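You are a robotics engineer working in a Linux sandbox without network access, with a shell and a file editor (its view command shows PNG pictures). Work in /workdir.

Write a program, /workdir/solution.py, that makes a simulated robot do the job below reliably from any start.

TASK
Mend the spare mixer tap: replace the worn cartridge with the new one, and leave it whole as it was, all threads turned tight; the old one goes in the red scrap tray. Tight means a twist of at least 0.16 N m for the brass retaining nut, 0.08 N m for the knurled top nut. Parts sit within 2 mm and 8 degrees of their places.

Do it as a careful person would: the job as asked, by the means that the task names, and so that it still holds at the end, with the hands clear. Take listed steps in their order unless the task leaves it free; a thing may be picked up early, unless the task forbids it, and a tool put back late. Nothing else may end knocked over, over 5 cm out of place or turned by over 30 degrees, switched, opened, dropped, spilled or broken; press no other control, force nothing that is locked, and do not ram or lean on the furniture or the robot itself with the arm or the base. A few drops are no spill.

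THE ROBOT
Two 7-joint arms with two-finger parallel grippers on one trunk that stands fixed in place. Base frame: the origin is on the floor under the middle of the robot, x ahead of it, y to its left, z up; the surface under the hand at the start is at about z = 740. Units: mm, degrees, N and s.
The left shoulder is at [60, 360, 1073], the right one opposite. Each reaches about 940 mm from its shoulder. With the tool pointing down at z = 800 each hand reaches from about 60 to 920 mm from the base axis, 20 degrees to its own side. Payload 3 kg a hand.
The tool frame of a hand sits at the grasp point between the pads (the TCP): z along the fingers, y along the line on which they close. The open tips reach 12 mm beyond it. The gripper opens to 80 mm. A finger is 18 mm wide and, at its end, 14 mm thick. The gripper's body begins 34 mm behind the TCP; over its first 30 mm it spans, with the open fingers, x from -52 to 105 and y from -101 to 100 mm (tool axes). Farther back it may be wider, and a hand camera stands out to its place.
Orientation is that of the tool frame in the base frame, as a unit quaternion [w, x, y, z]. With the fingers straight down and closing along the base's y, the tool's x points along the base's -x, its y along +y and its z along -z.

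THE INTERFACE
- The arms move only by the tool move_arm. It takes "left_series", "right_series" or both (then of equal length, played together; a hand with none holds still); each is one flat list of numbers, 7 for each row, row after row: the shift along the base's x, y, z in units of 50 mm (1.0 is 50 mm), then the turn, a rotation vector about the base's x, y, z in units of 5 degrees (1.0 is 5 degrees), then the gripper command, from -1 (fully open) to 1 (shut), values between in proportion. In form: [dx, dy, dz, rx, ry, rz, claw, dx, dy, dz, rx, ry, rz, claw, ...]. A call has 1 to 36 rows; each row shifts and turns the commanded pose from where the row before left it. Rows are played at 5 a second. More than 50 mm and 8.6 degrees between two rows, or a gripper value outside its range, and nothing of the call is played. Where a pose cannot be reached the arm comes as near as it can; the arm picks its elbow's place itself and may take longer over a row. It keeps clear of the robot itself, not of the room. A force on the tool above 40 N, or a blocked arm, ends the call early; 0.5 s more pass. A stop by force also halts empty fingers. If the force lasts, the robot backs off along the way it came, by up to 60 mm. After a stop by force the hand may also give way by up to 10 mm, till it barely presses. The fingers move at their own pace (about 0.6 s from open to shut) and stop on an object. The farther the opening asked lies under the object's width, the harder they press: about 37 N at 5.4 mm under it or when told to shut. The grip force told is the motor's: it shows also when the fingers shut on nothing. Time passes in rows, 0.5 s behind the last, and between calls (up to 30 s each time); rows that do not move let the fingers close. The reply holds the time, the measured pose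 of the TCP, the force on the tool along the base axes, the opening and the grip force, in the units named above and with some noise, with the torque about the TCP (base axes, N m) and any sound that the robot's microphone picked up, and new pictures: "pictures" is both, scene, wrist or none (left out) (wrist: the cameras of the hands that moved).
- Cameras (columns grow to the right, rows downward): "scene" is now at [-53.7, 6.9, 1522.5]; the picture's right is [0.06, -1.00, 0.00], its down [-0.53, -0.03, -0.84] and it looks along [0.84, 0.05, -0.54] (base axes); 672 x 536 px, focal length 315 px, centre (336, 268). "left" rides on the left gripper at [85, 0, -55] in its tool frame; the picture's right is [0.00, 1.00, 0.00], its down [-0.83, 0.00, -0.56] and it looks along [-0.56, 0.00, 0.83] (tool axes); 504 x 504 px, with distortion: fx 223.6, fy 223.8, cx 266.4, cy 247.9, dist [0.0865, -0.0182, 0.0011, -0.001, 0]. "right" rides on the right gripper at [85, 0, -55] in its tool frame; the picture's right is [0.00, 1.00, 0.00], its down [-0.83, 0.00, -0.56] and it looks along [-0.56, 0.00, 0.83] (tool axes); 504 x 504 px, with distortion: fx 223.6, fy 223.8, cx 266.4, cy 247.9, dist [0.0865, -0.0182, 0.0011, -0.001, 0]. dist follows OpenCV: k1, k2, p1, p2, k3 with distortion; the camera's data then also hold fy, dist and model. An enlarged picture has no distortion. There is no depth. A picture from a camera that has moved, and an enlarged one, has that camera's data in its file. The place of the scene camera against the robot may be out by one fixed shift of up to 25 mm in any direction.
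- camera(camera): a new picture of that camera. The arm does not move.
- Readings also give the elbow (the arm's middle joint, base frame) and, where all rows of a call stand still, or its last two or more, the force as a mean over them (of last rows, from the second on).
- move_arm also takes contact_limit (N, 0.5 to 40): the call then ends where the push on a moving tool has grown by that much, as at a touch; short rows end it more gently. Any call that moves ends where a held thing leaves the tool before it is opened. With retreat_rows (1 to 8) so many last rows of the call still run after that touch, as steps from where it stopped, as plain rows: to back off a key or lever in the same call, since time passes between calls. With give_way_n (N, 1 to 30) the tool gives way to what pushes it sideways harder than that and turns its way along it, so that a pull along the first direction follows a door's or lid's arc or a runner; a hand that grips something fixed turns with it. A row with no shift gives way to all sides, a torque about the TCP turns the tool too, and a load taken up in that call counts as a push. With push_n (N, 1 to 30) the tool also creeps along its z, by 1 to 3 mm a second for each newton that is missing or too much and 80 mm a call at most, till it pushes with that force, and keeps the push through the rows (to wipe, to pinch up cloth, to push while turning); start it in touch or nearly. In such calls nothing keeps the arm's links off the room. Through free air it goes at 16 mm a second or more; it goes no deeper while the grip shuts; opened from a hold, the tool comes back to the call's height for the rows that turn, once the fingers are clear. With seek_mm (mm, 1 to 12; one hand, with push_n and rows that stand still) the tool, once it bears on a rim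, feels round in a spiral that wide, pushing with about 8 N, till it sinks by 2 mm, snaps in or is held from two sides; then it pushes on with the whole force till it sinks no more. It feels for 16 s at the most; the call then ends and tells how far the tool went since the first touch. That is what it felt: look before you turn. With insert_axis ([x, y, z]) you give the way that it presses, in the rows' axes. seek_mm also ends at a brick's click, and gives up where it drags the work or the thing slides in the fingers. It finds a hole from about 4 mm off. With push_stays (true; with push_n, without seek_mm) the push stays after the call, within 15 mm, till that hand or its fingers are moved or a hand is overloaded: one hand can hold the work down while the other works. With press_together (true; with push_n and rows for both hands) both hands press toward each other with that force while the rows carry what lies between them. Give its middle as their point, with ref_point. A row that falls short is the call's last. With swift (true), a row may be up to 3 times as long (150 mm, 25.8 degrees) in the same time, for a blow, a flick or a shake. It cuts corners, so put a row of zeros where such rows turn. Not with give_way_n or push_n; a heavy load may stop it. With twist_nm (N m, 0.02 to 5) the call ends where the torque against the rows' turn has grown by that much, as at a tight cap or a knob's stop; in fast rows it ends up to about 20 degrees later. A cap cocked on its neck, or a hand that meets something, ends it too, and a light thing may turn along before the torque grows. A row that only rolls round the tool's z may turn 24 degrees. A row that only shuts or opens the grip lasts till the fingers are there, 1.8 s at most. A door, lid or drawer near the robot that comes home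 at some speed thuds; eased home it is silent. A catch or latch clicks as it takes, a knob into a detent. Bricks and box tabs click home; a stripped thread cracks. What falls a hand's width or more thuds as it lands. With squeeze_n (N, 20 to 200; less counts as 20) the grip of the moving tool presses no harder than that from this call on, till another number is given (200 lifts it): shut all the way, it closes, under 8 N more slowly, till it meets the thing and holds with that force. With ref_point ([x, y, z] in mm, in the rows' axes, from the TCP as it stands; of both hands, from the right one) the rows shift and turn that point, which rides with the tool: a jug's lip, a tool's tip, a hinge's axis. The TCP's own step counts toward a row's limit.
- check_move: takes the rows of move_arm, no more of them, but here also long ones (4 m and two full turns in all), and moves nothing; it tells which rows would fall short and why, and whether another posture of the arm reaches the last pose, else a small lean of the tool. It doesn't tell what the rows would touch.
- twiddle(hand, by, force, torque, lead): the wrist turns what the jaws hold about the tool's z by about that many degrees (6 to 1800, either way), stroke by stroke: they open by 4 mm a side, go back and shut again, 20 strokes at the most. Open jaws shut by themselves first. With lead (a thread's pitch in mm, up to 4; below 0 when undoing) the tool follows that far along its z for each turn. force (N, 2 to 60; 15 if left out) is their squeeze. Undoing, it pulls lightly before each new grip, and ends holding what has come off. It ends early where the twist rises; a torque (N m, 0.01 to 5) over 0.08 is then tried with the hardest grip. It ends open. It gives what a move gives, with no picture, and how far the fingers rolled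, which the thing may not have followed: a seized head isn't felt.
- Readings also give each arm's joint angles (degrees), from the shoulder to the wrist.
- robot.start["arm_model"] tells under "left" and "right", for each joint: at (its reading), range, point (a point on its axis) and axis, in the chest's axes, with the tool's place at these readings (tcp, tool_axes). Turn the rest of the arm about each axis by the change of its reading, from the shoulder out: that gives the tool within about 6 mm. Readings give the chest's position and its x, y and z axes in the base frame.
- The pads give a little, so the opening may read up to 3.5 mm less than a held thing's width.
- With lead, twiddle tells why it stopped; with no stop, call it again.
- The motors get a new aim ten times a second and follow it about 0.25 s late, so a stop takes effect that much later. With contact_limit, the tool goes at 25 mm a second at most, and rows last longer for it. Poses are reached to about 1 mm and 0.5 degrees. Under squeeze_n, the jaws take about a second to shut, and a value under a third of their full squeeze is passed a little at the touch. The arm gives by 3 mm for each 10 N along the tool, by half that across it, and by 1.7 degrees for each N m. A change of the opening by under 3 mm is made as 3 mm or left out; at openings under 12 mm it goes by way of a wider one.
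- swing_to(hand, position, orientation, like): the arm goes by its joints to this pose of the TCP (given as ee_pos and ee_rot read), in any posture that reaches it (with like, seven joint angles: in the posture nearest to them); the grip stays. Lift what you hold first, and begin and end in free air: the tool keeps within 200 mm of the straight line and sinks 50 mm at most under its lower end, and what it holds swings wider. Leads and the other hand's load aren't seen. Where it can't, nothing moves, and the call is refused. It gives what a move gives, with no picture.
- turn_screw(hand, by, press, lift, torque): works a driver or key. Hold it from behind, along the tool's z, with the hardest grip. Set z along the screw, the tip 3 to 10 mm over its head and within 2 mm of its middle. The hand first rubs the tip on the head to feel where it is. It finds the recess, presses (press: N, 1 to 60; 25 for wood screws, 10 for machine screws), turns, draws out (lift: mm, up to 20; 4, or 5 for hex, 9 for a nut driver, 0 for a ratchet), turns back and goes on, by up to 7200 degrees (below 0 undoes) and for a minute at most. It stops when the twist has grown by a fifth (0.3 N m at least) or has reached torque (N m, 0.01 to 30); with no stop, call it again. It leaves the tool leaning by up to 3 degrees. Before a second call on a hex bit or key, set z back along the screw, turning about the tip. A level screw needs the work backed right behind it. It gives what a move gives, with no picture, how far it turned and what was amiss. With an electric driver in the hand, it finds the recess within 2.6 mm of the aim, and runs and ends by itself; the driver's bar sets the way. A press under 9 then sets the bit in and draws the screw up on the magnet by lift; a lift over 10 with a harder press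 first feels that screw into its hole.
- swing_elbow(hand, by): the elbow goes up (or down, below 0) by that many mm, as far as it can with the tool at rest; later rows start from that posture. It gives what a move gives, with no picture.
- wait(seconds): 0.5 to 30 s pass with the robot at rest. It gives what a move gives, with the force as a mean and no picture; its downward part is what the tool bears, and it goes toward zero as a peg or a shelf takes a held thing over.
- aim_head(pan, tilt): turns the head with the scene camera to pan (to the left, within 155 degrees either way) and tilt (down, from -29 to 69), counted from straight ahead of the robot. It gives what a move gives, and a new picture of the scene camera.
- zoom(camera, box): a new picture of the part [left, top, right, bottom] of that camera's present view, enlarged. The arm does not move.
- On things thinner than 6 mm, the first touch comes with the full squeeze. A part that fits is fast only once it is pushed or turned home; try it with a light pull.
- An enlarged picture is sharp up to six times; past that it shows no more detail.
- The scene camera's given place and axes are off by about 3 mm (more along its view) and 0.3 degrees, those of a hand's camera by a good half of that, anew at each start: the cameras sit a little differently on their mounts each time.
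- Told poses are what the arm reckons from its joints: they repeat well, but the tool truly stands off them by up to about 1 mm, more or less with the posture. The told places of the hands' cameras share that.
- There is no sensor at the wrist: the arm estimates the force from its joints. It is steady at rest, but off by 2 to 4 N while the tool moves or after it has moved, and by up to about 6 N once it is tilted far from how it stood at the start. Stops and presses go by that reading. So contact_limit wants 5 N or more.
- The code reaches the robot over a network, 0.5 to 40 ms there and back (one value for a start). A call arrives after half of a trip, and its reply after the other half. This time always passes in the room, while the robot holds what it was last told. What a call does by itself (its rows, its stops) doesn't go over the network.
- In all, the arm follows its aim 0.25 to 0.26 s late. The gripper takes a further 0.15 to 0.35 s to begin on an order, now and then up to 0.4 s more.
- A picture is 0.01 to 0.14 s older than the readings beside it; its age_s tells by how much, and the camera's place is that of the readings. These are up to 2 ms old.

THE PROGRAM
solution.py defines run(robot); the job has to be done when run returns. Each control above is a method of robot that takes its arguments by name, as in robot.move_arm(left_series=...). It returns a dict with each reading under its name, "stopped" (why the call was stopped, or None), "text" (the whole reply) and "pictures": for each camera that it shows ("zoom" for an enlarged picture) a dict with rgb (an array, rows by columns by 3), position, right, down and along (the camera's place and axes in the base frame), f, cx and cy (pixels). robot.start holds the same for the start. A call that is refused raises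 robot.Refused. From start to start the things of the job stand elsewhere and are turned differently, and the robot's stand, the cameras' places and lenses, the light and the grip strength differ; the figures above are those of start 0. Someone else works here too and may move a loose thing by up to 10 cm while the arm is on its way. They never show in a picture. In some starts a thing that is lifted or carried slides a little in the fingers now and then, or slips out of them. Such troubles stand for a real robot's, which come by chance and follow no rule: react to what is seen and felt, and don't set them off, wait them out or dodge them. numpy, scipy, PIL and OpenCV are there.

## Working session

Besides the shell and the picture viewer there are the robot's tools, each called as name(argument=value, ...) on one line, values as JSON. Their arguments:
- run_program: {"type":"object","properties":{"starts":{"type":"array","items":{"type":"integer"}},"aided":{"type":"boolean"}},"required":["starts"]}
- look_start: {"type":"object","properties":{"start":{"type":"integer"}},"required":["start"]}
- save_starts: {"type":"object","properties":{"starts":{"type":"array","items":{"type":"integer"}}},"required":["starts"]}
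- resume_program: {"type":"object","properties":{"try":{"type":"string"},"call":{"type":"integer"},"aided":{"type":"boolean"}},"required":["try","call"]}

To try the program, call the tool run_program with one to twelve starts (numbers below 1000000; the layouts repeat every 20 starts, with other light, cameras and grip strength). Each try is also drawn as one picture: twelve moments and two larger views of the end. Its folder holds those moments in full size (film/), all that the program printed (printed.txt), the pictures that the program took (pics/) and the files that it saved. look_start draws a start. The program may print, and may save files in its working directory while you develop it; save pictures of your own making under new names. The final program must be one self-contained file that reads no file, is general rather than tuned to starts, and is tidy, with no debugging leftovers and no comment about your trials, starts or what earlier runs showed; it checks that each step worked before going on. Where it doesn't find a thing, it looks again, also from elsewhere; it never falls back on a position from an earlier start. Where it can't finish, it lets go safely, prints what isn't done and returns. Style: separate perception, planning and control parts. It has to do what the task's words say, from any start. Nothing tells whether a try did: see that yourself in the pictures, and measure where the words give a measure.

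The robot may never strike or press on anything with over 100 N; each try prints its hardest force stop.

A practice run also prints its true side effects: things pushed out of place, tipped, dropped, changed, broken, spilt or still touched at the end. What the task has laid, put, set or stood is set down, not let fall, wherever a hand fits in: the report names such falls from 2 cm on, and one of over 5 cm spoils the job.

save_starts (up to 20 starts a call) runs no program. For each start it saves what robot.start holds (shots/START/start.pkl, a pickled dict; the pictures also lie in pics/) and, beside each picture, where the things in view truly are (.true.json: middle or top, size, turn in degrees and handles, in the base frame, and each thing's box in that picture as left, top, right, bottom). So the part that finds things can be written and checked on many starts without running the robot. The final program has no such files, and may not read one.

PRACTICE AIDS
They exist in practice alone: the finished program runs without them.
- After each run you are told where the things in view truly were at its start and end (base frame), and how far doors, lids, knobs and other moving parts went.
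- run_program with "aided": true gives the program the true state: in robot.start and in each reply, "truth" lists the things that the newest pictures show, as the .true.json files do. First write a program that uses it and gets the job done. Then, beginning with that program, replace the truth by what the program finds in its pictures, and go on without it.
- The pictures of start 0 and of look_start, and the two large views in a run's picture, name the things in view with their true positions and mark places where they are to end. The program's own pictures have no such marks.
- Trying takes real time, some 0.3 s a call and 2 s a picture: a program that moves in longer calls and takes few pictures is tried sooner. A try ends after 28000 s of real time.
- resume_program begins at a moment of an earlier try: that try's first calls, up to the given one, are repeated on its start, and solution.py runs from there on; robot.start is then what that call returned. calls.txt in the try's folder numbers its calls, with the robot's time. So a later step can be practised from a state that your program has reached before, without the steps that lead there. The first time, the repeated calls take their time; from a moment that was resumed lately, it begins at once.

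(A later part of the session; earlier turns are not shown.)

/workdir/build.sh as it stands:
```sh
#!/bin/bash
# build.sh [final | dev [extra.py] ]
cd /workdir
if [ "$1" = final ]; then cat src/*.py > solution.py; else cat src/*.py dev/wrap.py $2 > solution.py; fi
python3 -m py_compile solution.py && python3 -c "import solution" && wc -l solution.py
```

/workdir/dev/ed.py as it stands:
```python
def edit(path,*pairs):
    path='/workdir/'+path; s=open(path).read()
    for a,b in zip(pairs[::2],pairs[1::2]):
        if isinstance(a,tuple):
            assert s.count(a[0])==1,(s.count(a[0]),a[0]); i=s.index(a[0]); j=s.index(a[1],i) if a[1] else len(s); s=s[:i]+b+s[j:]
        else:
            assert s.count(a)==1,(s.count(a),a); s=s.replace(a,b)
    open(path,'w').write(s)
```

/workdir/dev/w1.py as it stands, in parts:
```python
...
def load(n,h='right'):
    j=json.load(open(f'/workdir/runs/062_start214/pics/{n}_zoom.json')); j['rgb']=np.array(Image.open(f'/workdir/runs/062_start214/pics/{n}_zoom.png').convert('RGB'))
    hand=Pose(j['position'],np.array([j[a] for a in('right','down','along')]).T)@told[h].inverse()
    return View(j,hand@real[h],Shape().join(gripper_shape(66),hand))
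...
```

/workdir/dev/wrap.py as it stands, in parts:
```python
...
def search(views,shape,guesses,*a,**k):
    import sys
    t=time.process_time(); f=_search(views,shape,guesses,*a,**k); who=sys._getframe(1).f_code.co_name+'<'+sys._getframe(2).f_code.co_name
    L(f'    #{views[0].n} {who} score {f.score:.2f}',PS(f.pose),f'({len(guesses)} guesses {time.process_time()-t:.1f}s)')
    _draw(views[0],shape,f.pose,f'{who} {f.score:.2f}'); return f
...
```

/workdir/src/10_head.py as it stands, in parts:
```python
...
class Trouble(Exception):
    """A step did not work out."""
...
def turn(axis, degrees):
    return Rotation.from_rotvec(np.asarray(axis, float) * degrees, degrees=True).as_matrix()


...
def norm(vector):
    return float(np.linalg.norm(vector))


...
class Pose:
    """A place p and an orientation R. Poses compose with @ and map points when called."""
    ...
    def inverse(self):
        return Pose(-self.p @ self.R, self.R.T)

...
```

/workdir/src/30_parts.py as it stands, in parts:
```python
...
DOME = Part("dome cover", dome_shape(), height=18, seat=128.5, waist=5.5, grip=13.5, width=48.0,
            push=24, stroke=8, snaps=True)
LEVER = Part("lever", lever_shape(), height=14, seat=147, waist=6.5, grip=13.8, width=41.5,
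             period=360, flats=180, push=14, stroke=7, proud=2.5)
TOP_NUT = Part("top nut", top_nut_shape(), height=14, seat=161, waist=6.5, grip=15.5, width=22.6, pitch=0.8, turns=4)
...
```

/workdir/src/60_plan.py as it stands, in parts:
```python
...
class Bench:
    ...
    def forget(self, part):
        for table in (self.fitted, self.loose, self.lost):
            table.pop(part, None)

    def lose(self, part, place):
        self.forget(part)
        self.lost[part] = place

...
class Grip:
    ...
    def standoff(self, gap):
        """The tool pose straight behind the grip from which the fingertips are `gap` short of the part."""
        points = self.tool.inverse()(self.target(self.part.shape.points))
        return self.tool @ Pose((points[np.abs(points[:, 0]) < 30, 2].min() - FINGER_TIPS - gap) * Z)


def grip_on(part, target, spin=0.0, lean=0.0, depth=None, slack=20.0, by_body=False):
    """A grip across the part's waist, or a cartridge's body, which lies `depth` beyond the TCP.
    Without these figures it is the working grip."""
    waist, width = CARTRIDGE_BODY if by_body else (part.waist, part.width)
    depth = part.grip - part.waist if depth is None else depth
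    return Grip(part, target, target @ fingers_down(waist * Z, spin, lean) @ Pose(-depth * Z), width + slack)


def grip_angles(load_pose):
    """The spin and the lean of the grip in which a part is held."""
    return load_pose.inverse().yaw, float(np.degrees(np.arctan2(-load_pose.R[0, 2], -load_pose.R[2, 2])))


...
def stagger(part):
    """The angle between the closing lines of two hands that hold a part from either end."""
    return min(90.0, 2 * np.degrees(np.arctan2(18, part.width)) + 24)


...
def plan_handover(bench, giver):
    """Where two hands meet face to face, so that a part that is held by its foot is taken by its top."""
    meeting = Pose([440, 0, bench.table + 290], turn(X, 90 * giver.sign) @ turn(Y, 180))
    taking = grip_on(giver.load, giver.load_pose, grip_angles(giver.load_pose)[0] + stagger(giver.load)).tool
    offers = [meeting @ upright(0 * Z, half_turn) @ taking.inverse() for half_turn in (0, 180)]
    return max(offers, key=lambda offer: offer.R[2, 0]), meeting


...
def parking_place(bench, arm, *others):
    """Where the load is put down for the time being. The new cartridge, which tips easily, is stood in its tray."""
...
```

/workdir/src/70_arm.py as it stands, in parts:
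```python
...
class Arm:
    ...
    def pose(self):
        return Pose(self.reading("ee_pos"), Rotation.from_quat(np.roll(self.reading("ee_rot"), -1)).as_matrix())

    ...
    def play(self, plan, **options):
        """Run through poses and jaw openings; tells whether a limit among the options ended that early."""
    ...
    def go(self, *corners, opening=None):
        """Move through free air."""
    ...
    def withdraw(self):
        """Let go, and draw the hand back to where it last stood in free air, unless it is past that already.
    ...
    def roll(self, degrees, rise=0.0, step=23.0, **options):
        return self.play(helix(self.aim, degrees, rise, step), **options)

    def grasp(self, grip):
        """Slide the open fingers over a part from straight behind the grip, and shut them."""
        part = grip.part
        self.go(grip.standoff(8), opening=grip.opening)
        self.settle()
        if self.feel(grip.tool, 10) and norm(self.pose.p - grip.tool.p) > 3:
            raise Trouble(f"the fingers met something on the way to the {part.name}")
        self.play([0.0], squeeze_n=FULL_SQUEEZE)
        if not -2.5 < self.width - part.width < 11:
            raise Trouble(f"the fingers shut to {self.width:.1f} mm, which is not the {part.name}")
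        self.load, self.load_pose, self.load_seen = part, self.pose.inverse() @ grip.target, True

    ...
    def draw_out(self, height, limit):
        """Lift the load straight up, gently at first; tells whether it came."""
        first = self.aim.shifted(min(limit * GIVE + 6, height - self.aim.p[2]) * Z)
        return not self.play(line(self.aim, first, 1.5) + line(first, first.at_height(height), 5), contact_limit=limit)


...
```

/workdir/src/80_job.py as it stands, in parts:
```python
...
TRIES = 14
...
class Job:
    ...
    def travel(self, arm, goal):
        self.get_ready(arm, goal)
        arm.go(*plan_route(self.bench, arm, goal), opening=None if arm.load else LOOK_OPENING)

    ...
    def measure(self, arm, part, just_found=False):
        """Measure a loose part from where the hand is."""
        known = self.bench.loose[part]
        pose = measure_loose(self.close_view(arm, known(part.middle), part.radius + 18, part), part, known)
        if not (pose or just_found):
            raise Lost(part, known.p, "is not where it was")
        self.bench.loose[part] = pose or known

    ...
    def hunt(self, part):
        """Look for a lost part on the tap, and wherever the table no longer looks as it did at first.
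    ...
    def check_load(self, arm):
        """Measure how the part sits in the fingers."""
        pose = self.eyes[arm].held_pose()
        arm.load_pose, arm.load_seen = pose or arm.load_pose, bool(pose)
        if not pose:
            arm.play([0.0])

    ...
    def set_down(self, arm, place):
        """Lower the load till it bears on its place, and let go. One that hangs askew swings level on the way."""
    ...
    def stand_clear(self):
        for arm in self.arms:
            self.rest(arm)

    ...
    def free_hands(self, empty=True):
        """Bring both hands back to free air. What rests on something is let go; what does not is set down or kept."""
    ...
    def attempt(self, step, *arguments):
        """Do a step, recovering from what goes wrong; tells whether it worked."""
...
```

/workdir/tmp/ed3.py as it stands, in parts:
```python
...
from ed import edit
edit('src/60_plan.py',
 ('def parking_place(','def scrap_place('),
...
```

View /workdir/tmp/m.png

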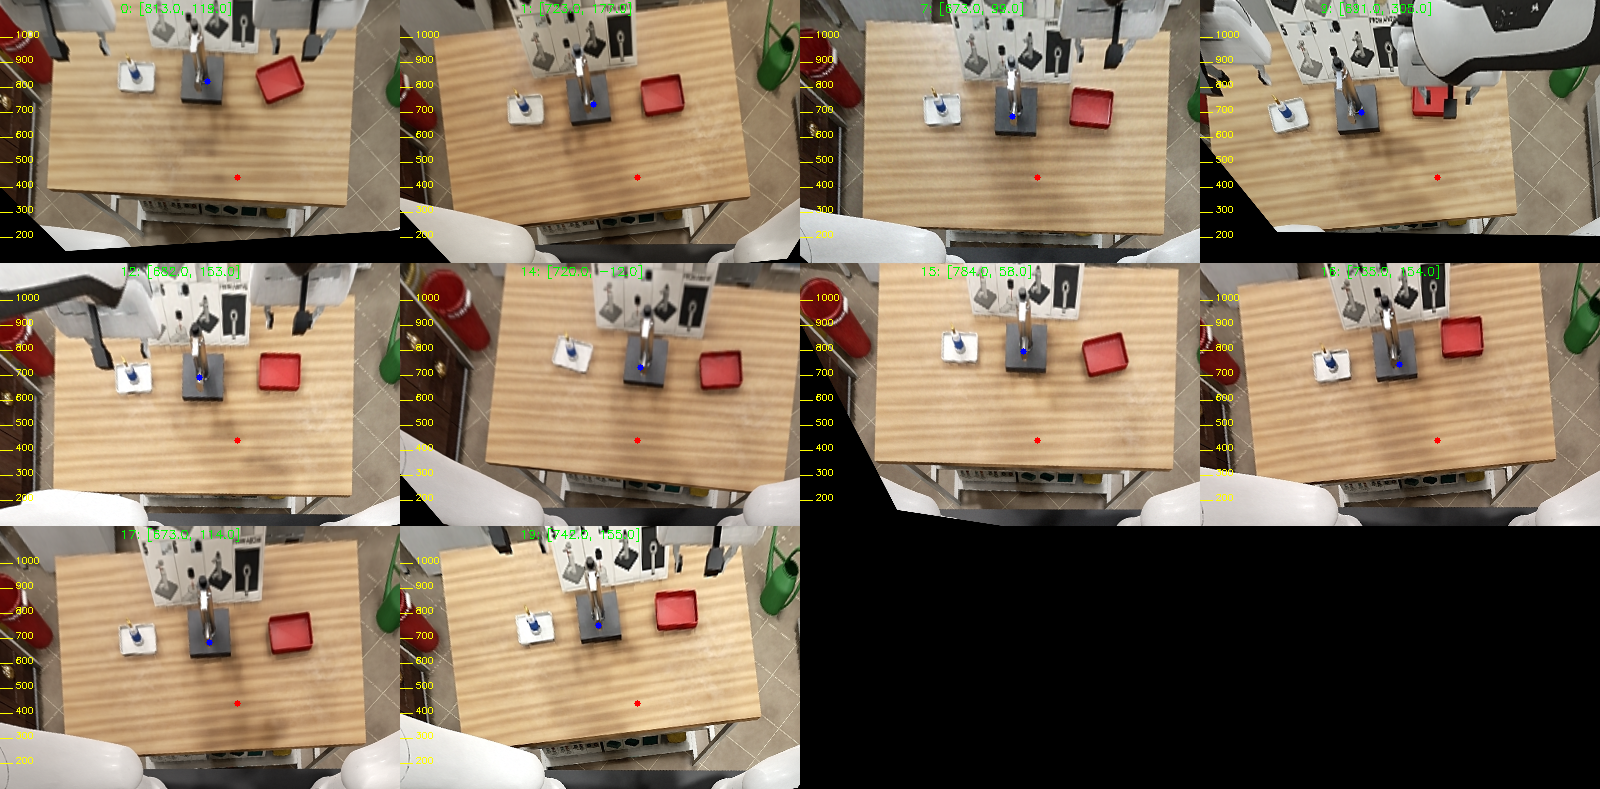

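```bash
cd /workdir && cat dev/setup1.py; grep -n 'hand_over' runs/0*/log.txt | grep '> hand_over' | cut -d: -f1 | uniq -c | tail -30; grep -n 'comes_off\|past that' src/70_arm.py; python3 - <<'EOF'
import pickle
T=pickle.load(open('/workdir/runs/065_start332/tape.pkl','rb'))
for n in (311,316,322,325,326,327):
    r=T[n][2]; print(n,[ (r[h+'_joint angles'],r[h+'_elbow']) for h in('left','right')])
print(T[0]['arm_model']['left'])
EOF
```

```text
def _setup(robot):
    T0=pickle.load(open('/workdir/shots/1/start.pkl','rb')); now=robot.start; robot.start=T0; robot.tape[0]=T0; job=Job(robot); l,r=job.arms; b=job.bench
    for a in job.arms: a.reply=now; a.aim=a.pose
    l.opening=l.width; r.opening=r.width
    b.tap=upright([734.2,178.2,734.7],6.7); b.tray=upright([751,-114,734.5],-80.7); b.holder=upright([702.6,431.9,739.7],2.8); b.fitted.clear()
    b.loose.update({NEW:b.holder,WORN:upright([751,-114,738.5],7),TOP_NUT:upright([547.6,66.4,734.5],6.6),LEVER:upright([537.1,139.7,734.7],6.6),DOME:upright([523.9,259,734.6],6.7),BRASS_NUT:upright([555,-8.8,735],7.2)})
    job.levels={86.5:821.2,123:857.7,128.5:862.7,147:881.3,161:895.2}
    return job
      1 runs/026_start4/log.txt
      3 runs/031_start0/log.txt
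      1 runs/031_start2/log.txt
      1 runs/036_start41/log.txt
      5 runs/036_start43/log.txt
      2 runs/036_start60/log.txt
      1 runs/052_start102/log.txt
      2 runs/052_start107/log.txt
      2 runs/052_start108/log.txt
      2 runs/052_start109/log.txt
      3 runs/060_start30/log.txt
      1 runs/060_start94/log.txt
      1 runs/065_start332/log.txt
132:        """Let go, and draw the hand back to where it last stood in free air, unless it is past that already.
230:def comes_off(arm, height):
243:    if rise > nut.pitch * nut.turns - 0.6 and comes_off(arm, height):
253:        if comes_off(arm, height):
311 [([17.0, -36.9, -23.5, 148.0, -15.1, 67.1, 3.8], [-54.0, 429.0, 1371.0]), ([4.7, 2.2, 17.8, 146.4, 109.0, 78.2, 48.3], [148.1, -327.1, 1386.1])]
316 [([110.9, -42.2, -89.2, 147.6, 87.8, 43.2, -64.4], [213.1, 527.8, 1307.8]), ([4.9, 1.5, 17.8, 146.1, 107.7, 76.5, 49.7], [144.0, -328.0, 1387.1])]
322 [([121.2, -42.9, -92.0, 143.3, 94.4, 40.5, -68.6], [243.0, 503.0, 1302.0]), ([4.9, 1.5, 17.8, 146.1, 107.7, 76.5, 49.7], [143.9, -327.0, 1387.1])]
325 [([121.2, -42.9, -92.1, 143.3, 94.3, 40.5, -68.7], [243.0, 503.0, 1302.0]), ([-4.4, -3.1, 8.0, 151.2, 91.8, 87.4, 50.9], [124.9, -354.1, 1393.0])]
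326 [([121.2, -42.9, -92.1, 143.3, 94.3, 40.5, -68.7], [243.0, 503.0, 1302.0]), ([-11.1, -33.7, 1.3, 148.2, 0.9, 65.7, -10.4], [-44.1, -338.0, 1382.2])]
327 [([89.1, -22.9, -67.5, 140.2, 35.9, 57.0, -49.6], [135.1, 455.0, 1376.1]), ([-11.1, -33.6, 1.4, 148.1, 0.9, 65.8, -10.3], [-44.1, -338.0, 1382.2])]
{'at': [3.89, -17.41, 5.55, 127.35, 1.72, 70.17, 8.62], 'range': [[-164.0, 164.0], [-99.0, 99.0], [-164.0, 164.0], [6.0, 174.0], [-164.0, 164.0], [-33.0, 179.0], [-209.0, 119.0]], 'point': [[60.0, 360.0, 0.0], [60.0, 360.0, 0.0], [-34.3, 366.4, 301.5], [43.3, 353.1, 326.1], [427.6, 292.5, 272.2], [427.6, 292.5, 272.2], [514.3, 279.5, 165.0]], 'axis': [[0.0, 0.0, -1.0], [0.0679, 0.9977, 0.0], [0.2986, -0.0203, -0.9542], [0.1597, 0.9867, 0.029], [-0.9291, 0.1403, 0.342], [0.1496, 0.9888, 0.0007], [0.0028, -0.0011, 1.0]], 'slides': [False, False, False, False, False, False, False], 'tcp': [514.0, 279.6, 65.0], 'tool_axes': [[-1.0, -0.0003, 0.0028], [-0.0003, 1.0, 0.0011], [-0.0028, 0.0011, -1.0]]}
```

```bash
cd /workdir && python3 - <<'EOF'
import sys; sys.path.insert(0,'dev')
from ed import edit
edit('src/60_plan.py',
'''    """Where two hands meet face to face, so that a part that is held by its foot is taken by its top."""
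    meeting = Pose([440, 0, bench.table + 290], turn(X, 90 * giver.sign) @ turn(Y, 180))
''','''    """Where two hands meet face to face, so that a part that is held by its foot is taken by its top.
    That is low over the table and far from its edge, in case the part should fall."""
    meeting = Pose(bench.tap([-215, 0, 160]) * (1, 0.5, 1), turn(X, 90 * giver.sign) @ turn(Y, 180))
''')
EOF
cat > dev/flip.py <<'EOF'

def _invert(s,part):
    arm,other=s.arms; b=s.bench
    grip=grip_on(part,b.loose[part],stagger(part)/2 if part is LEVER else 0)
    s.travel(arm,grip.standoff(20)); s.measure(arm,part); grip=grip_on(part,b.loose[part],stagger(part)/2 if part is LEVER else 0)
    arm.grasp(grip); arm.draw_out(arm.aim.p[2]+22,15); b.forget(part)
    meeting=Pose(b.tap([-215,0,160])*(1,.5,1),turn(X,90*other.sign)@turn(Y,180))
    s.travel(arm,meeting); s.check_load(arm)
    g=[grip_on(part,arm.pose@arm.load_pose,grip_angles(arm.load_pose)[0]-stagger(part)+h,180,4) for h in(0,180)]
    g=max(g,key=lambda x:x.tool.R[2,0])
    other.go(g.tool@Pose(-150*Z),g.tool@Pose(-45*Z),opening=66.); other.grasp(g)
    arm.free_place=arm.aim(-120*Z); arm.withdraw()
    s.set_down(other,parking_place(b,other,arm))
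def _jobrun(s):
    s.attempt(s.survey); s.attempt(s.note_table); arm=s.arms[0]
    for part in (TOP_NUT,LEVER,DOME): s.attempt(s.remove,part)
    for part in (DOME,LEVER,TOP_NUT):
        try: _invert(s,part)
        except Trouble as e:
            print('INVERT',e)
            if isinstance(e,Lost): s.bench.lose(e.part,e.place)
            s.free_hands()
            for p in list(s.bench.lost): s.hunt(p)
        print('RESULT',part.name,s.attempt(s.install,part))
    s.stand_clear()
Job.run=_jobrun; TRIES=5
EOF
./build.sh dev dev/flip.py
```

```text
2026 solution.py
```

run_program(starts=[4,7,9,14,1,15], aided=true)

```text
start 4: the program ran to its end; ended at 377 s after 227 calls; force stops 0; side effects: bt lever is still touched; picture: runs/066_start4/film.png
truly, at the start (base frame, mm): spare mixer tap middle [812.0, 121.0, 794.0], turned -95.0 degrees; new cartridge middle [844.0, 381.0, 776.0], turned -92.0 degrees; tap lever middle [791.0, 123.0, 887.0], turned -95.0 degrees; dome cover middle [823.0, 120.0, 867.0], turned -95.0 degrees; knurled top nut middle [823.0, 120.0, 898.0], turned -95.0 degrees; red scrap tray top [811.0, -179.0, 734.0], turned -113.0 degrees; scrap tray middle [811.0, -179.0, 742.0], turned -113.0 degrees
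truly, at the end (base frame, mm): spare mixer tap middle [812.0, 121.0, 794.0], turned -95.0 degrees; new cartridge middle [844.0, 381.0, 776.0], turned -92.0 degrees; tap lever middle [789.0, 143.0, 931.0], turned -132.0 degrees; brass retaining nut middle [823.0, 120.0, 861.0], turned -95.0 degrees; dome cover middle [823.0, 120.0, 867.0], turned -107.0 degrees; knurled top nut middle [634.0, 259.0, 737.0], turned -95.0 degrees; worn cartridge middle [823.0, 120.0, 857.0], turned -95.0 degrees; red scrap tray top [811.0, -179.0, 734.0], turned -113.0 degrees; leaflet middle [1054.0, 108.0, 863.0], turned -95.0 degrees; spares tray middle [844.0, 381.0, 739.0], turned -92.0 degrees; scrap tray middle [811.0, -179.0, 742.0], turned -113.0 degrees
RESULT dome cover True
yaw, 90) if part is LEVER else 0.0
                   ~~~~~~~~~~~~^^^^^
KeyError: Part(name='new cartridge', shape=<<run_path>.Shape object at 0x7f6d4299c550>, height=82, seat=86.5, waist=49, grip=55.5, width=24.8, period=180, flats=5.0, push=28, stroke=30, proud=3, snaps=False, pitch=0.0, turns=0)

start 7: the program ran to its end; ended at 374 s after 225 calls; force stops 0; side effects: bt lever is still touched; picture: runs/066_start7/film.png
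truly, at the start (base frame, mm): spare mixer tap middle [673.0, 99.0, 810.0], turned -91.0 degrees; new cartridge middle [692.0, 387.0, 792.0], turned -87.0 degrees; tap lever middle [652.0, 100.0, 903.0], turned -91.0 degrees; dome cover middle [684.0, 99.0, 883.0], turned -91.0 degrees; knurled top nut middle [684.0, 99.0, 914.0], turned -91.0 degrees; red scrap tray top [699.0, -193.0, 750.0], turned -95.0 degrees; scrap tray middle [699.0, -193.0, 759.0], turned -95.0 degrees
truly, at the end (base frame, mm): spare mixer tap middle [673.0, 100.0, 810.0], turned -91.0 degrees; new cartridge middle [692.0, 387.0, 792.0], turned -87.0 degrees; tap lever middle [659.0, 119.0, 948.0], turned -128.0 degrees; brass retaining nut middle [684.0, 99.0, 877.0], turned -91.0 degrees; dome cover middle [684.0, 99.0, 883.0], turned -91.0 degrees; knurled top nut middle [485.0, 224.0, 753.0], turned -90.0 degrees; worn cartridge middle [684.0, 99.0, 873.0], turned -91.0 degrees; red scrap tray top [699.0, -193.0, 750.0], turned -95.0 degrees; leaflet middle [908.0, 94.0, 879.0], turned -91.0 degrees; spares tray middle [692.0, 387.0, 755.0], turned -87.0 degrees; scrap tray middle [699.0, -193.0, 759.0], turned -95.0 degrees
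RESULT dome cover True
yaw, 90) if part is LEVER else 0.0
                   ~~~~~~~~~~~~^^^^^
KeyError: Part(name='new cartridge', shape=<<run_path>.Shape object at 0x7ff71f670550>, height=82, seat=86.5, waist=49, grip=55.5, width=24.8, period=180, flats=5.0, push=28, stroke=30, proud=3, snaps=False, pitch=0.0, turns=0)

start 9: the program ran to its end; ended at 408 s after 239 calls; force stops 0; side effects: bt lever is still touched; picture: runs/066_start9/film.png
truly, at the start (base frame, mm): spare mixer tap middle [691.0, 305.0, 799.0], turned -85.0 degrees; new cartridge middle [682.0, 577.0, 781.0], turned -76.0 degrees; tap lever middle [670.0, 303.0, 892.0], turned -85.0 degrees; dome cover middle [703.0, 305.0, 872.0], turned -85.0 degrees; knurled top nut middle [703.0, 305.0, 902.0], turned -85.0 degrees; red scrap tray top [749.0, 7.0, 739.0], turned -92.0 degrees; spares tray middle [682.0, 577.0, 744.0], turned -76.0 degrees
truly, at the end (base frame, mm): spare mixer tap middle [690.0, 306.0, 799.0], turned -85.0 degrees; new cartridge middle [682.0, 577.0, 781.0], turned -76.0 degrees; tap lever middle [675.0, 323.0, 938.0], turned -122.0 degrees; brass retaining nut middle [701.0, 307.0, 866.0], turned -85.0 degrees; dome cover middle [701.0, 307.0, 872.0], turned -73.0 degrees; knurled top nut middle [494.0, 408.0, 742.0], turned -85.0 degrees; worn cartridge middle [701.0, 307.0, 862.0], turned -85.0 degrees; red scrap tray top [749.0, 7.0, 739.0], turned -92.0 degrees; leaflet middle [926.0, 324.0, 868.0], turned -85.0 degrees; spares tray middle [682.0, 577.0, 744.0], turned -76.0 degrees; scrap tray middle [749.0, 7.0, 747.0], turned -92.0 degrees
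RESULT dome cover True
yaw, 90) if part is LEVER else 0.0
                   ~~~~~~~~~~~~^^^^^
KeyError: Part(name='new cartridge', shape=<<run_path>.Shape object at 0x7f9933d98550>, height=82, seat=86.5, waist=49, grip=55.5, width=24.8, period=180, flats=5.0, push=28, stroke=30, proud=3, snaps=False, pitch=0.0, turns=0)

start 14: the program ran to its end; ended at 368 s after 227 calls; force stops 0; side effects: bt lever is still touched; picture: runs/066_start14/film.png
truly, at the start (base frame, mm): spare mixer tap middle [720.0, -12.0, 800.0], turned -96.0 degrees; new cartridge middle [765.0, 277.0, 782.0], turned -106.0 degrees; tap lever middle [699.0, -9.0, 893.0], turned -96.0 degrees; dome cover middle [731.0, -13.0, 873.0], turned -96.0 degrees; knurled top nut middle [731.0, -13.0, 903.0], turned -96.0 degrees; red scrap tray top [700.0, -306.0, 740.0], turned -86.0 degrees; scrap tray middle [700.0, -306.0, 748.0], turned -86.0 degrees; spares tray middle [765.0, 277.0, 745.0], turned -106.0 degrees
truly, at the end (base frame, mm): spare mixer tap middle [720.0, -12.0, 800.0], turned -96.0 degrees; new cartridge middle [765.0, 277.0, 782.0], turned -106.0 degrees; tap lever middle [706.0, 7.0, 934.0], turned -130.0 degrees; brass retaining nut middle [731.0, -13.0, 867.0], turned -96.0 degrees; dome cover middle [731.0, -13.0, 873.0], turned -97.0 degrees; knurled top nut middle [543.0, 127.0, 742.0], turned -93.0 degrees; worn cartridge middle [731.0, -13.0, 863.0], turned -96.0 degrees; red scrap tray top [700.0, -306.0, 740.0], turned -86.0 degrees; leaflet middle [953.0, -37.0, 868.0], turned -96.0 degrees; spares tray middle [765.0, 277.0, 745.0], turned -106.0 degrees; scrap tray middle [700.0, -306.0, 748.0], turned -86.0 degrees
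RESULT dome cover True
yaw, 90) if part is LEVER else 0.0
                   ~~~~~~~~~~~~^^^^^
KeyError: Part(name='new cartridge', shape=<<run_path>.Shape object at 0x7f79b778c550>, height=82, seat=86.5, waist=49, grip=55.5, width=24.8, period=180, flats=5.0, push=28, stroke=30, proud=3, snaps=False, pitch=0.0, turns=0)

start 1: the program ran to its end; ended at 383 s after 225 calls; force stops 0; side effects: bt lever is still touched; picture: runs/066_start1/film.png
truly, at the start (base frame, mm): spare mixer tap middle [723.0, 177.0, 799.0], turned -83.0 degrees; new cartridge middle [703.0, 431.0, 781.0], turned -87.0 degrees; tap lever middle [702.0, 174.0, 892.0], turned -83.0 degrees; dome cover middle [734.0, 178.0, 872.0], turned -83.0 degrees; knurled top nut middle [734.0, 178.0, 902.0], turned -83.0 degrees; red scrap tray top [751.0, -114.0, 739.0], turned -81.0 degrees; scrap tray middle [751.0, -114.0, 747.0], turned -81.0 degrees; spares tray middle [703.0, 431.0, 744.0], turned -87.0 degrees
truly, at the end (base frame, mm): spare mixer tap middle [723.0, 177.0, 799.0], turned -83.0 degrees; new cartridge middle [703.0, 431.0, 781.0], turned -87.0 degrees; tap lever middle [706.0, 194.0, 937.0], turned -120.0 degrees; brass retaining nut middle [734.0, 178.0, 866.0], turned -83.0 degrees; dome cover middle [734.0, 178.0, 872.0], turned -83.0 degrees; knurled top nut middle [520.0, 275.0, 742.0], turned -78.0 degrees; worn cartridge middle [734.0, 178.0, 862.0], turned -83.0 degrees; red scrap tray top [751.0, -114.0, 739.0], turned -81.0 degrees; leaflet middle [956.0, 204.0, 868.0], turned -83.0 degrees; spares tray middle [703.0, 431.0, 744.0], turned -87.0 degrees; scrap tray middle [751.0, -114.0, 747.0], turned -81.0 degrees
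RESULT dome cover True
yaw, 90) if part is LEVER else 0.0
                   ~~~~~~~~~~~~^^^^^
KeyError: Part(name='new cartridge', shape=<<run_path>.Shape object at 0x7fd175270550>, height=82, seat=86.5, waist=49, grip=55.5, width=24.8, period=180, flats=5.0, push=28, stroke=30, proud=3, snaps=False, pitch=0.0, turns=0)

start 15: the program ran to its end; ended at 379 s after 224 calls; force stops 0; side effects: bt lever is still touched; picture: runs/066_start15/film.png
truly, at the start (base frame, mm): spare mixer tap middle [784.0, 58.0, 795.0], turned -91.0 degrees; new cartridge middle [804.0, 322.0, 777.0], turned -91.0 degrees; tap lever middle [763.0, 59.0, 888.0], turned -91.0 degrees; dome cover middle [795.0, 58.0, 868.0], turned -91.0 degrees; knurled top nut middle [795.0, 58.0, 898.0], turned -91.0 degrees; red scrap tray top [769.0, -251.0, 735.0], turned -76.0 degrees; spares tray middle [804.0, 322.0, 740.0], turned -91.0 degrees; scrap tray middle [769.0, -251.0, 743.0], turned -76.0 degrees
truly, at the end (base frame, mm): spare mixer tap middle [784.0, 58.0, 795.0], turned -91.0 degrees; new cartridge middle [804.0, 322.0, 777.0], turned -91.0 degrees; tap lever middle [761.0, 81.0, 932.0], turned -128.0 degrees; brass retaining nut middle [795.0, 58.0, 862.0], turned -91.0 degrees; dome cover middle [795.0, 58.0, 868.0], turned -92.0 degrees; knurled top nut middle [598.0, 184.0, 738.0], turned -91.0 degrees; worn cartridge middle [795.0, 58.0, 858.0], turned -91.0 degrees; red scrap tray top [769.0, -251.0, 735.0], turned -76.0 degrees; leaflet middle [1028.0, 58.0, 864.0], turned -93.0 degrees; spares tray middle [804.0, 322.0, 740.0], turned -91.0 degrees; scrap tray middle [769.0, -251.0, 743.0], turned -76.0 degrees
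RESULT dome cover True
yaw, 90) if part is LEVER else 0.0
                   ~~~~~~~~~~~~^^^^^
KeyError: Part(name='new cartridge', shape=<<run_path>.Shape object at 0x7fe437f98550>, height=82, seat=86.5, waist=49, grip=55.5, width=24.8, period=180, flats=5.0, push=28, stroke=30, proud=3, snaps=False, pitch=0.0, turns=0)
```

```bash
cd /workdir && grep -H '^! ' runs/066_*/log.txt | cut -c1-200; cat > dev/wristz.py <<'EOF'
import pickle,glob,sys,numpy as np
from scipy.spatial.transform import Rotation as R
for f in sorted(glob.glob(f'/workdir/runs/{sys.argv[1]}_*/tape.pkl')):
    T=pickle.load(open(f,'rb')); s=T[0]; table=[t for t in s['truth'] if t['name']=='spare mixer tap'][0]['foot_top_z'][0]
    out=[]
    for h in('left','right'):
        m=s['arm_model'][h]; low=[]
        for name,k,r in T[1:]:
            if h+'_ee_rot' not in r: continue
            Rt=R.from_quat(np.roll(r[h+'_ee_rot'],-1)).as_matrix()
            if Rt[2,2]<-0.5: continue
            M=np.eye(3); t=np.zeros(3); P=[]
            for a,p,q,q0 in zip(m['axis'],m['point'],r[h+'_joint angles'],m['at']):
                P.append(M@p+t); Q=R.from_rotvec(np.array(a)*(q-q0),degrees=True).as_matrix(); t=t+M@(p-Q@p); M=M@Q
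            low.append((P[5][2]+r['chest position'][2]-table,r[h+'_ee_pos'][2]-table,np.linalg.norm(r[h+'_ft_force']),min(min(q-lo,hi-q) for q,(lo,hi) in zip(r[h+'_joint angles'],m['range']))))
        low=np.array(low); out.append(f'{h}: wrist z min {low[:,0].min():.0f} tcp z min {low[:,1].min():.0f} F max {low[:,2].max():.1f} joint room {low[:,3].min():.0f}')
    print(f.split('/')[-2],*out)
EOF
python3 dev/wristz.py 066; grep -v '^  [0-9]\|^    #' runs/066_start9/log.txt | tail -32 | cut -c1-150; grep -h 'fit_part<hand_over' runs/066_*/log.txt | awk '{print $4}' | tr '\n' ' '
```

```text
066_start1 left: wrist z min 241 tcp z min 158 F max 4.4 joint room 42 right: wrist z min 235 tcp z min 155 F max 5.3 joint room 44
066_start14 left: wrist z min 241 tcp z min 158 F max 6.5 joint room 42 right: wrist z min 236 tcp z min 157 F max 4.4 joint room 41
066_start15 left: wrist z min 236 tcp z min 157 F max 4.0 joint room 54 right: wrist z min 236 tcp z min 158 F max 2.9 joint room 54
066_start4 left: wrist z min 232 tcp z min 158 F max 4.1 joint room 46 right: wrist z min 232 tcp z min 156 F max 3.8 joint room 55
066_start7 left: wrist z min 241 tcp z min 159 F max 4.5 joint room 33 right: wrist z min 210 tcp z min 146 F max 4.8 joint room 34
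066_start9 left: wrist z min 242 tcp z min 158 F max 4.0 joint room 36 right: wrist z min 239 tcp z min 156 F max 6.1 joint room 10
   = held lever [ 0.78 -0.07 -3.06] [ 56.33 170.57   0.09]
> install lever
> pick_up lever 
   = grip right [514.04 154.97 748.35] yaw 3.0 tilt 0.6 spin, lean [ -35. -180.] open 61.5
   = grip right [514.88 156.07 747.23] yaw 4.0 tilt 4.6 spin, lean [ -35. -180.] open 61.5
> hand_over right
   = held lever [ 1.   -0.04 -1.18] [ 56.05 170.15   0.36]
   = held lever [ 0.55  0.05 13.63] [  0.04   0.34 -37.3 ]
Traceback (most recent call last):
  File "solution.py", line 1998, in run
    try: _run(r)
         ~~~~^^^
  File "solution.py", line 1916, in run
    Job(robot).run()
    ~~~~~~~~~~~~~~^^
  File "solution.py", line 2024, in _jobrun
    print('RESULT',part.name,s.attempt(s.install,part))
                             ~~~~~~~~~^^^^^^^^^^^^^^^^
  File "solution.py", line 1889, in attempt
    step(*arguments)
    ~~~~^^^^^^^^^^^^
  File "solution.py", line 1978, in g
    try: r=fn(s,*a,**k)
           ~~^^^^^^^^^^
  File "solution.py", line 1843, in install
    seat, goal = plan_fitting(bench, arm)
                 ~~~~~~~~~~~~^^^^^^^^^^^^
  File "solution.py", line 1185, in plan_fitting
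    spindle = wrap(bench.fitted[NEW].yaw, 90) if part is LEVER else 0.0
                   ~~~~~~~~~~~~^^^^^
KeyError: Part(name='new cartridge', shape=<<run_path>.Shape object at 0x7f9933d98550>, height=82, seat=86.5, waist=49, grip=55.5, width=24.8, period=

0.70 0.70 0.70 0.68 0.74 0.72 0.73 0.68 0.73 0.70 0.72 0.74 
```

```bash
cd /workdir && sed -i 's/^    for part in (DOME,LEVER,TOP_NUT):$/    s.bench.fitted[NEW]=s.bench.fitted.pop(WORN)\n    for part in (DOME,LEVER,TOP_NUT):/' dev/flip.py && ./build.sh dev dev/flip.py
```

```text
2027 solution.py
```

run_program(starts=[14,19,0,17], aided=true)

```text
start 14: the program ran to its end; ended at 590 s after 342 calls; force stops 1, the hardest at 40 N; side effects: none; picture: runs/067_start14/film.png
truly, at the start (base frame, mm): spare mixer tap middle [720.0, -12.0, 800.0], turned -96.0 degrees; new cartridge middle [765.0, 277.0, 782.0], turned -106.0 degrees; tap lever middle [699.0, -9.0, 893.0], turned -96.0 degrees; dome cover middle [731.0, -13.0, 873.0], turned -96.0 degrees; knurled top nut middle [731.0, -13.0, 903.0], turned -96.0 degrees; red scrap tray top [700.0, -306.0, 740.0], turned -86.0 degrees; scrap tray middle [700.0, -306.0, 748.0], turned -86.0 degrees; spares tray middle [765.0, 277.0, 745.0], turned -106.0 degrees
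truly, at the end (base frame, mm): spare mixer tap middle [720.0, -12.0, 800.0], turned -96.0 degrees; new cartridge middle [765.0, 277.0, 782.0], turned -106.0 degrees; tap lever middle [699.0, -9.0, 893.0], turned -98.0 degrees; dome cover middle [731.0, -13.0, 873.0], turned -97.0 degrees; knurled top nut middle [731.0, -13.0, 903.0], turned -96.0 degrees; red scrap tray top [700.0, -306.0, 740.0], turned -86.0 degrees
RESULT dome cover True
RESULT lever True
Setback: the right arm was stopped in row 1 (right hand): the force on the tool passed its limit at 40 N (the readings are from after the stop); the commanded pose is now the measured one
RESULT top nut True

start 19: the program ran to its end; ended at 538 s after 316 calls; force stops 1, the hardest at 40 N; side effects: none; picture: runs/067_start19/film.png
truly, at the start (base frame, mm): spare mixer tap middle [742.0, 155.0, 812.0], turned -83.0 degrees; new cartridge middle [715.0, 406.0, 794.0], turned -82.0 degrees; tap lever middle [721.0, 152.0, 906.0], turned -83.0 degrees; dome cover middle [753.0, 156.0, 886.0], turned -83.0 degrees; knurled top nut middle [753.0, 156.0, 916.0], turned -83.0 degrees; red scrap tray top [784.0, -148.0, 752.0], turned -86.0 degrees; spares tray middle [715.0, 406.0, 757.0], turned -82.0 degrees; scrap tray middle [784.0, -148.0, 761.0], turned -86.0 degrees
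truly, at the end (base frame, mm): spare mixer tap middle [742.0, 155.0, 812.0], turned -83.0 degrees; new cartridge middle [715.0, 406.0, 794.0], turned -82.0 degrees; tap lever middle [721.0, 154.0, 906.0], turned -85.0 degrees; dome cover middle [753.0, 156.0, 886.0], turned -84.0 degrees; knurled top nut middle [753.0, 156.0, 916.0], turned -70.0 degrees; red scrap tray top [784.0, -148.0, 752.0], turned -86.0 degrees; spares tray middle [715.0, 406.0, 757.0], turned -82.0 degrees
RESULT dome cover True
INVERT the lever slipped out of the fingers
RESULT lever True
RESULT top nut True

start 0: the program ran to its end; ended at 588 s after 330 calls; force stops 0; side effects: none; picture: runs/067_start0/film.png
truly, at the start (base frame, mm): spare mixer tap middle [813.0, 119.0, 803.0], turned -93.0 degrees; new cartridge middle [839.0, 378.0, 785.0], turned -93.0 degrees; tap lever middle [792.0, 120.0, 897.0], turned -93.0 degrees; dome cover middle [824.0, 118.0, 877.0], turned -93.0 degrees; knurled top nut middle [824.0, 118.0, 907.0], turned -93.0 degrees; red scrap tray top [823.0, -185.0, 743.0], turned -68.0 degrees
truly, at the end (base frame, mm): spare mixer tap middle [813.0, 119.0, 803.0], turned -93.0 degrees; new cartridge middle [839.0, 378.0, 785.0], turned -93.0 degrees; tap lever middle [792.0, 121.0, 897.0], turned -94.0 degrees; dome cover middle [825.0, 118.0, 877.0], turned -100.0 degrees; knurled top nut middle [825.0, 118.0, 907.0], turned -97.0 degrees; red scrap tray top [823.0, -185.0, 743.0], turned -68.0 degrees
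RESULT dome cover True
RESULT lever True
RESULT top nut True

start 17: the program ran to its end; ended at 598 s after 331 calls; force stops 0; side effects: none; picture: runs/067_start17/film.png
truly, at the start (base frame, mm): spare mixer tap middle [673.0, 114.0, 811.0], turned -87.0 degrees; new cartridge middle [665.0, 396.0, 793.0], turned -86.0 degrees; tap lever middle [651.0, 113.0, 904.0], turned -87.0 degrees; dome cover middle [684.0, 114.0, 884.0], turned -87.0 degrees; knurled top nut middle [684.0, 114.0, 914.0], turned -87.0 degrees; red scrap tray top [682.0, -201.0, 751.0], turned -83.0 degrees; scrap tray middle [682.0, -201.0, 759.0], turned -83.0 degrees; spares tray middle [665.0, 396.0, 756.0], turned -86.0 degrees
truly, at the end (base frame, mm): spare mixer tap middle [673.0, 114.0, 811.0], turned -87.0 degrees; new cartridge middle [665.0, 396.0, 793.0], turned -86.0 degrees; tap lever middle [651.0, 113.0, 904.0], turned -88.0 degrees; dome cover middle [684.0, 114.0, 884.0], turned -94.0 degrees; knurled top nut middle [684.0, 114.0, 914.0], turned -80.0 degrees; red scrap tray top [682.0, -201.0, 751.0], turned -83.0 degrees; spares tray middle [665.0, 396.0, 756.0], turned -86.0 degrees
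RESULT dome cover True
RESULT lever True
RESULT top nut True
```

```bash
cd /workdir && for r in 14 19; do echo == $r; grep -B14 -A8 'passed its limit' runs/067_start$r/log.txt | grep -v ' wait ' | sed -E "s/[{}']//g; s/ +/ /g" | cut -c1-240; done; grep -H '^! ' runs/067_*/log.txt | cut -c1-160
```

```text
== 14
 266 move r n5 contact_limit: 10 t 438.1 [ 517.2 -125.2 751.6] yaw -6.4 tilt 0.4 q7 22.2 F [-0.6, 0.3, 3.4] Tz 0.06 w 22.1 g 35.1 
 267 move r n14 contact_limit: 7 t 440.2 [ 517.8 -125.4 748.5] yaw -6.3 tilt 0.4 q7 22.1 F [-1.6, 1.1, 1.9] Tz -0.19 w 22.1 g 35.2 [stopped in row 8 (right hand): the force on the tool changed by as much as was asked; the commanded pose now
 268 move r n6 t 441.9 [ 517.8 -125.4 748.5] yaw -6.4 tilt 0.4 q7 22.1 F [-1.4, 1.1, 1.6] Tz -0.19 w 25.1 g 0.1 
 269 move r n4 t 443.6 [ 517. -124.6 774.2] yaw -7.3 tilt 0.3 q7 24.1 F [-0.5, -1.0, -1.9] Tz -0.29 w 41.0 g 0.0 
> install top nut
> pick_up top nut 
 = grip right [ 517.7 -125.44 745.89] yaw -6.4 tilt 0.0 spin, lean [ -90. -180.] open 42.6
 271 move r n2 t 445.2 [ 517.1 -124.6 779.8] yaw -6.8 tilt 0.4 q7 24.8 F [-0.8, 0.7, 1.2] Tz -0.19 w 66.1 g 0.0 
 #273 fit_part<measure_loose score 0.92 [ 517.34 -125.46 748.31] yaw -95.9 tilt 0.0 (1 guesses 0.1s)
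 = grip right [ 517.34 -125.46 745.81] yaw -5.9 tilt 0.0 spin, lean [ -90. -180.] open 42.6
 275 move r n2 t 447.9 [ 517.6 -125.3 768.3] yaw -6.3 tilt 0.4 q7 23.9 F [-0.9, 0.9, 3.5] Tz 0.0 w 42.1 g 0.0 
 277 move r n6 contact_limit: 10 t 450.6 [ 517.3 -125.3 747.7] yaw -5.8 tilt 0.1 q7 22.3 F [-2.1, 0.3, 9.0] Tz -0.17 w 42.1 g 0.0 
 278 move r n1 squeeze_n: 200 t 451.4 [ 516.5 -125.6 748.3] yaw -5.7 tilt 0.3 q7 22.6 F [-1.5, 0.9, 0.8] Tz 0.02 w 34.0 g 0.1 [stopped in row 1 (right hand): the force on the tool passed its limit at 40 N (the readings are from after the]
! pick_up top nut the right arm was stopped in row 1 (right hand): the force on the tool passed its limit at 40 N (the readings are from after the stop); the commanded pose is now the measured one
> free_hands 
 279 move l n1 t 452.4 [ 421. 420.2 1090.4] yaw 0.1 tilt 0.2 q7 -5.2 F [-0.6, 1.2, 0.9] Tz -0.17 w 57.6 g 0.0 
 280 move r n3 t 453.7 [ 518.4 -125.6 768. ] yaw -7.3 tilt 0.2 q7 24.4 F [-0.2, -0.4, 0.1] Tz 0.0 w 50.0 g 0.0 
> install top nut
> pick_up top nut 
 = grip right [ 517.34 -125.46 745.81] yaw -5.9 tilt 0.0 spin, lean [ -90. -180.] open 42.6
 282 move r n3 t 455.4 [ 518.2 -125.1 779.6] yaw -5.8 tilt 0.3 q7 23.3 F [-2.0, 1.4, 2.3] Tz 0.02 w 66.0 g 0.1 
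== 19
 163 move l n2 t 275.1 [753.2 156.3 951.1] yaw 7.1 tilt 0.2 q7 14.4 F [1.0, -0.8, 0.4] Tz 0.06 w 67.0 g 0.1 
 #165 measure_stand<find_tap score 0.79 [753.44 156.29 747.69] yaw 7.1 tilt 0.0 (1 guesses 0.1s)
 #166 measure_neck<inspect score 0.83 [753.91 156.42 747.26] yaw 7.0 tilt 0.0 (1 guesses 0.1s)
 #166 fit_part<<genexpr> score 0.85 [754.06 156.46 875.48] yaw 6.6 tilt 0.0 (1 guesses 0.1s)
 = seat dome cover [ 0.37 0.07 128.1 ] yaw -0.4 tilt 0.0 tap [753.7 156.34 747.38] yaw 7.0 tilt 0.0
 167 move l n8 t 278.7 [568.4 13.8 795.7] yaw 43.8 tilt 0.1 q7 60.8 F [0.5, 0.6, 1.5] Tz 0.03 w 67.0 g 0.2 
 #169 fit_part<measure_loose score 0.89 [568.72 13.34 747.97] yaw 8.0 tilt 0.0 (1 guesses 0.1s)
 #169 turned_to_handle<fit_part score 0.88 [568.68 13.3 748. ] yaw 8.0 tilt 0.1 (1 guesses 0.1s)
 170 move l n2 t 281.6 [568.5 13.4 783.2] yaw 44.9 tilt 0.1 q7 61.4 F [-0.2, -0.5, 2.8] Tz 0.06 w 61.9 g 0.2 
 172 move l n6 contact_limit: 10 t 284.3 [568.8 13.6 761.6] yaw 44.9 tilt 0.1 q7 60.7 F [0.2, 0.9, 2.4] Tz 0.07 w 61.9 g 0.1 
 173 move l n1 squeeze_n: 200 t 285.9 [568.7 13.7 761.6] yaw 45.3 tilt 0.1 q7 61.0 F [-0.2, 0.3, 1.7] Tz -0.13 w 41.1 g 33.2 
 174 move l n13 contact_limit: 15 t 288.3 [568.1 12.9 774.6] yaw 45.2 tilt 0.1 q7 61.7 F [-0.7, 0.5, 1.3] Tz 0.16 w 0.0 g 10.7 [stopped in row 10 (left hand): the force on the tool passed its limit at 40 N (the readings are from after the]
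> free_hands 
 175 move l n3 t 289.9 [569.1 13.2 783.5] yaw 45.2 tilt 0.1 q7 62.0 F [0.5, 0.8, -2.0] Tz -0.07 w 16.0 g 0.1 
 176 move r n1 t 290.8 [ 420.3 -419.4 1091. ] yaw 0.0 tilt 0.4 q7 -2.8 F [1.0, 2.1, -1.0] Tz 0.0 w 79.9 g 0.0 
> hunt lever
 177 move l n12 t 294.5 [ 609.9 339.8 1127.9] yaw 7.2 tilt 10.0 q7 5.7 F [1.0, 0.0, 0.7] Tz -0.1 w 66.3 g 0.1 
 180 move l n3 t 296.7 [ 474.8 293.2 1126.9] yaw 7.1 tilt 24.9 q7 17.8 F [2.5, 0.6, 0.5] Tz 0.15 w 66.3 g 0.0 
runs/067_start14/log.txt:! pick_up top nut  the right arm was stopped in row 1 (right hand): the force on the tool passed its limit at 40 N (the readings are fr
```

```bash
cd /workdir && python3 - <<'EOF'
import sys; sys.path.insert(0,'dev')
from ed import edit
edit('src/70_arm.py',
'''        """Slide the open fingers over a part from straight behind the grip, and shut them."""
''','''        """Slide the open fingers over a part from straight behind the grip, ease them off what they touch, and shut them."""
''',
'''            raise Trouble(f"the fingers met something on the way to the {part.name}")
''','''            raise Trouble(f"the fingers met something on the way to the {part.name}")
        if self.pose.inverse()(grip.tool.p)[2] > 1.4:
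            self.play([self.pose @ Pose(-0.5 * Z)])
''')
EOF
python3 - <<'EOF'
# how short do ordinary approaches end?
import glob,re,numpy as np
num=r'-?\d+\.?\d*'; D=[]
for f in glob.glob('/workdir/runs/06[4-7]*/log.txt'):
    L=open(f).read().split('\n'); g=None
    for i,l in enumerate(L):
        if l.startswith('   = grip'): g=np.array(re.findall(num,re.search(r'\[(.*?)\]',l).group(1)),float)
        if g is not None and " n1 {'squeeze_n'" in l:
            p=np.array(re.findall(num,re.search(r't [\d.]+ \[(.*?)\]',L[i-1]).group(1)),float); D.append(p[2]-g[2]); g=None
print(np.histogram(D,np.arange(-2,3.1,.4)))
EOF
./build.sh dev
```

```text
(array([ 1,  0,  4, 25, 48, 46, 10,  1,  0,  3,  8,  3]), array([-2.0000000e+00, -1.6000000e+00, -1.2000000e+00, -8.0000000e-01,
       -4.0000000e-01, -4.4408921e-16,  4.0000000e-01,  8.0000000e-01,
        1.2000000e+00,  1.6000000e+00,  2.0000000e+00,  2.4000000e+00,
        2.8000000e+00]))
2002 solution.py
```

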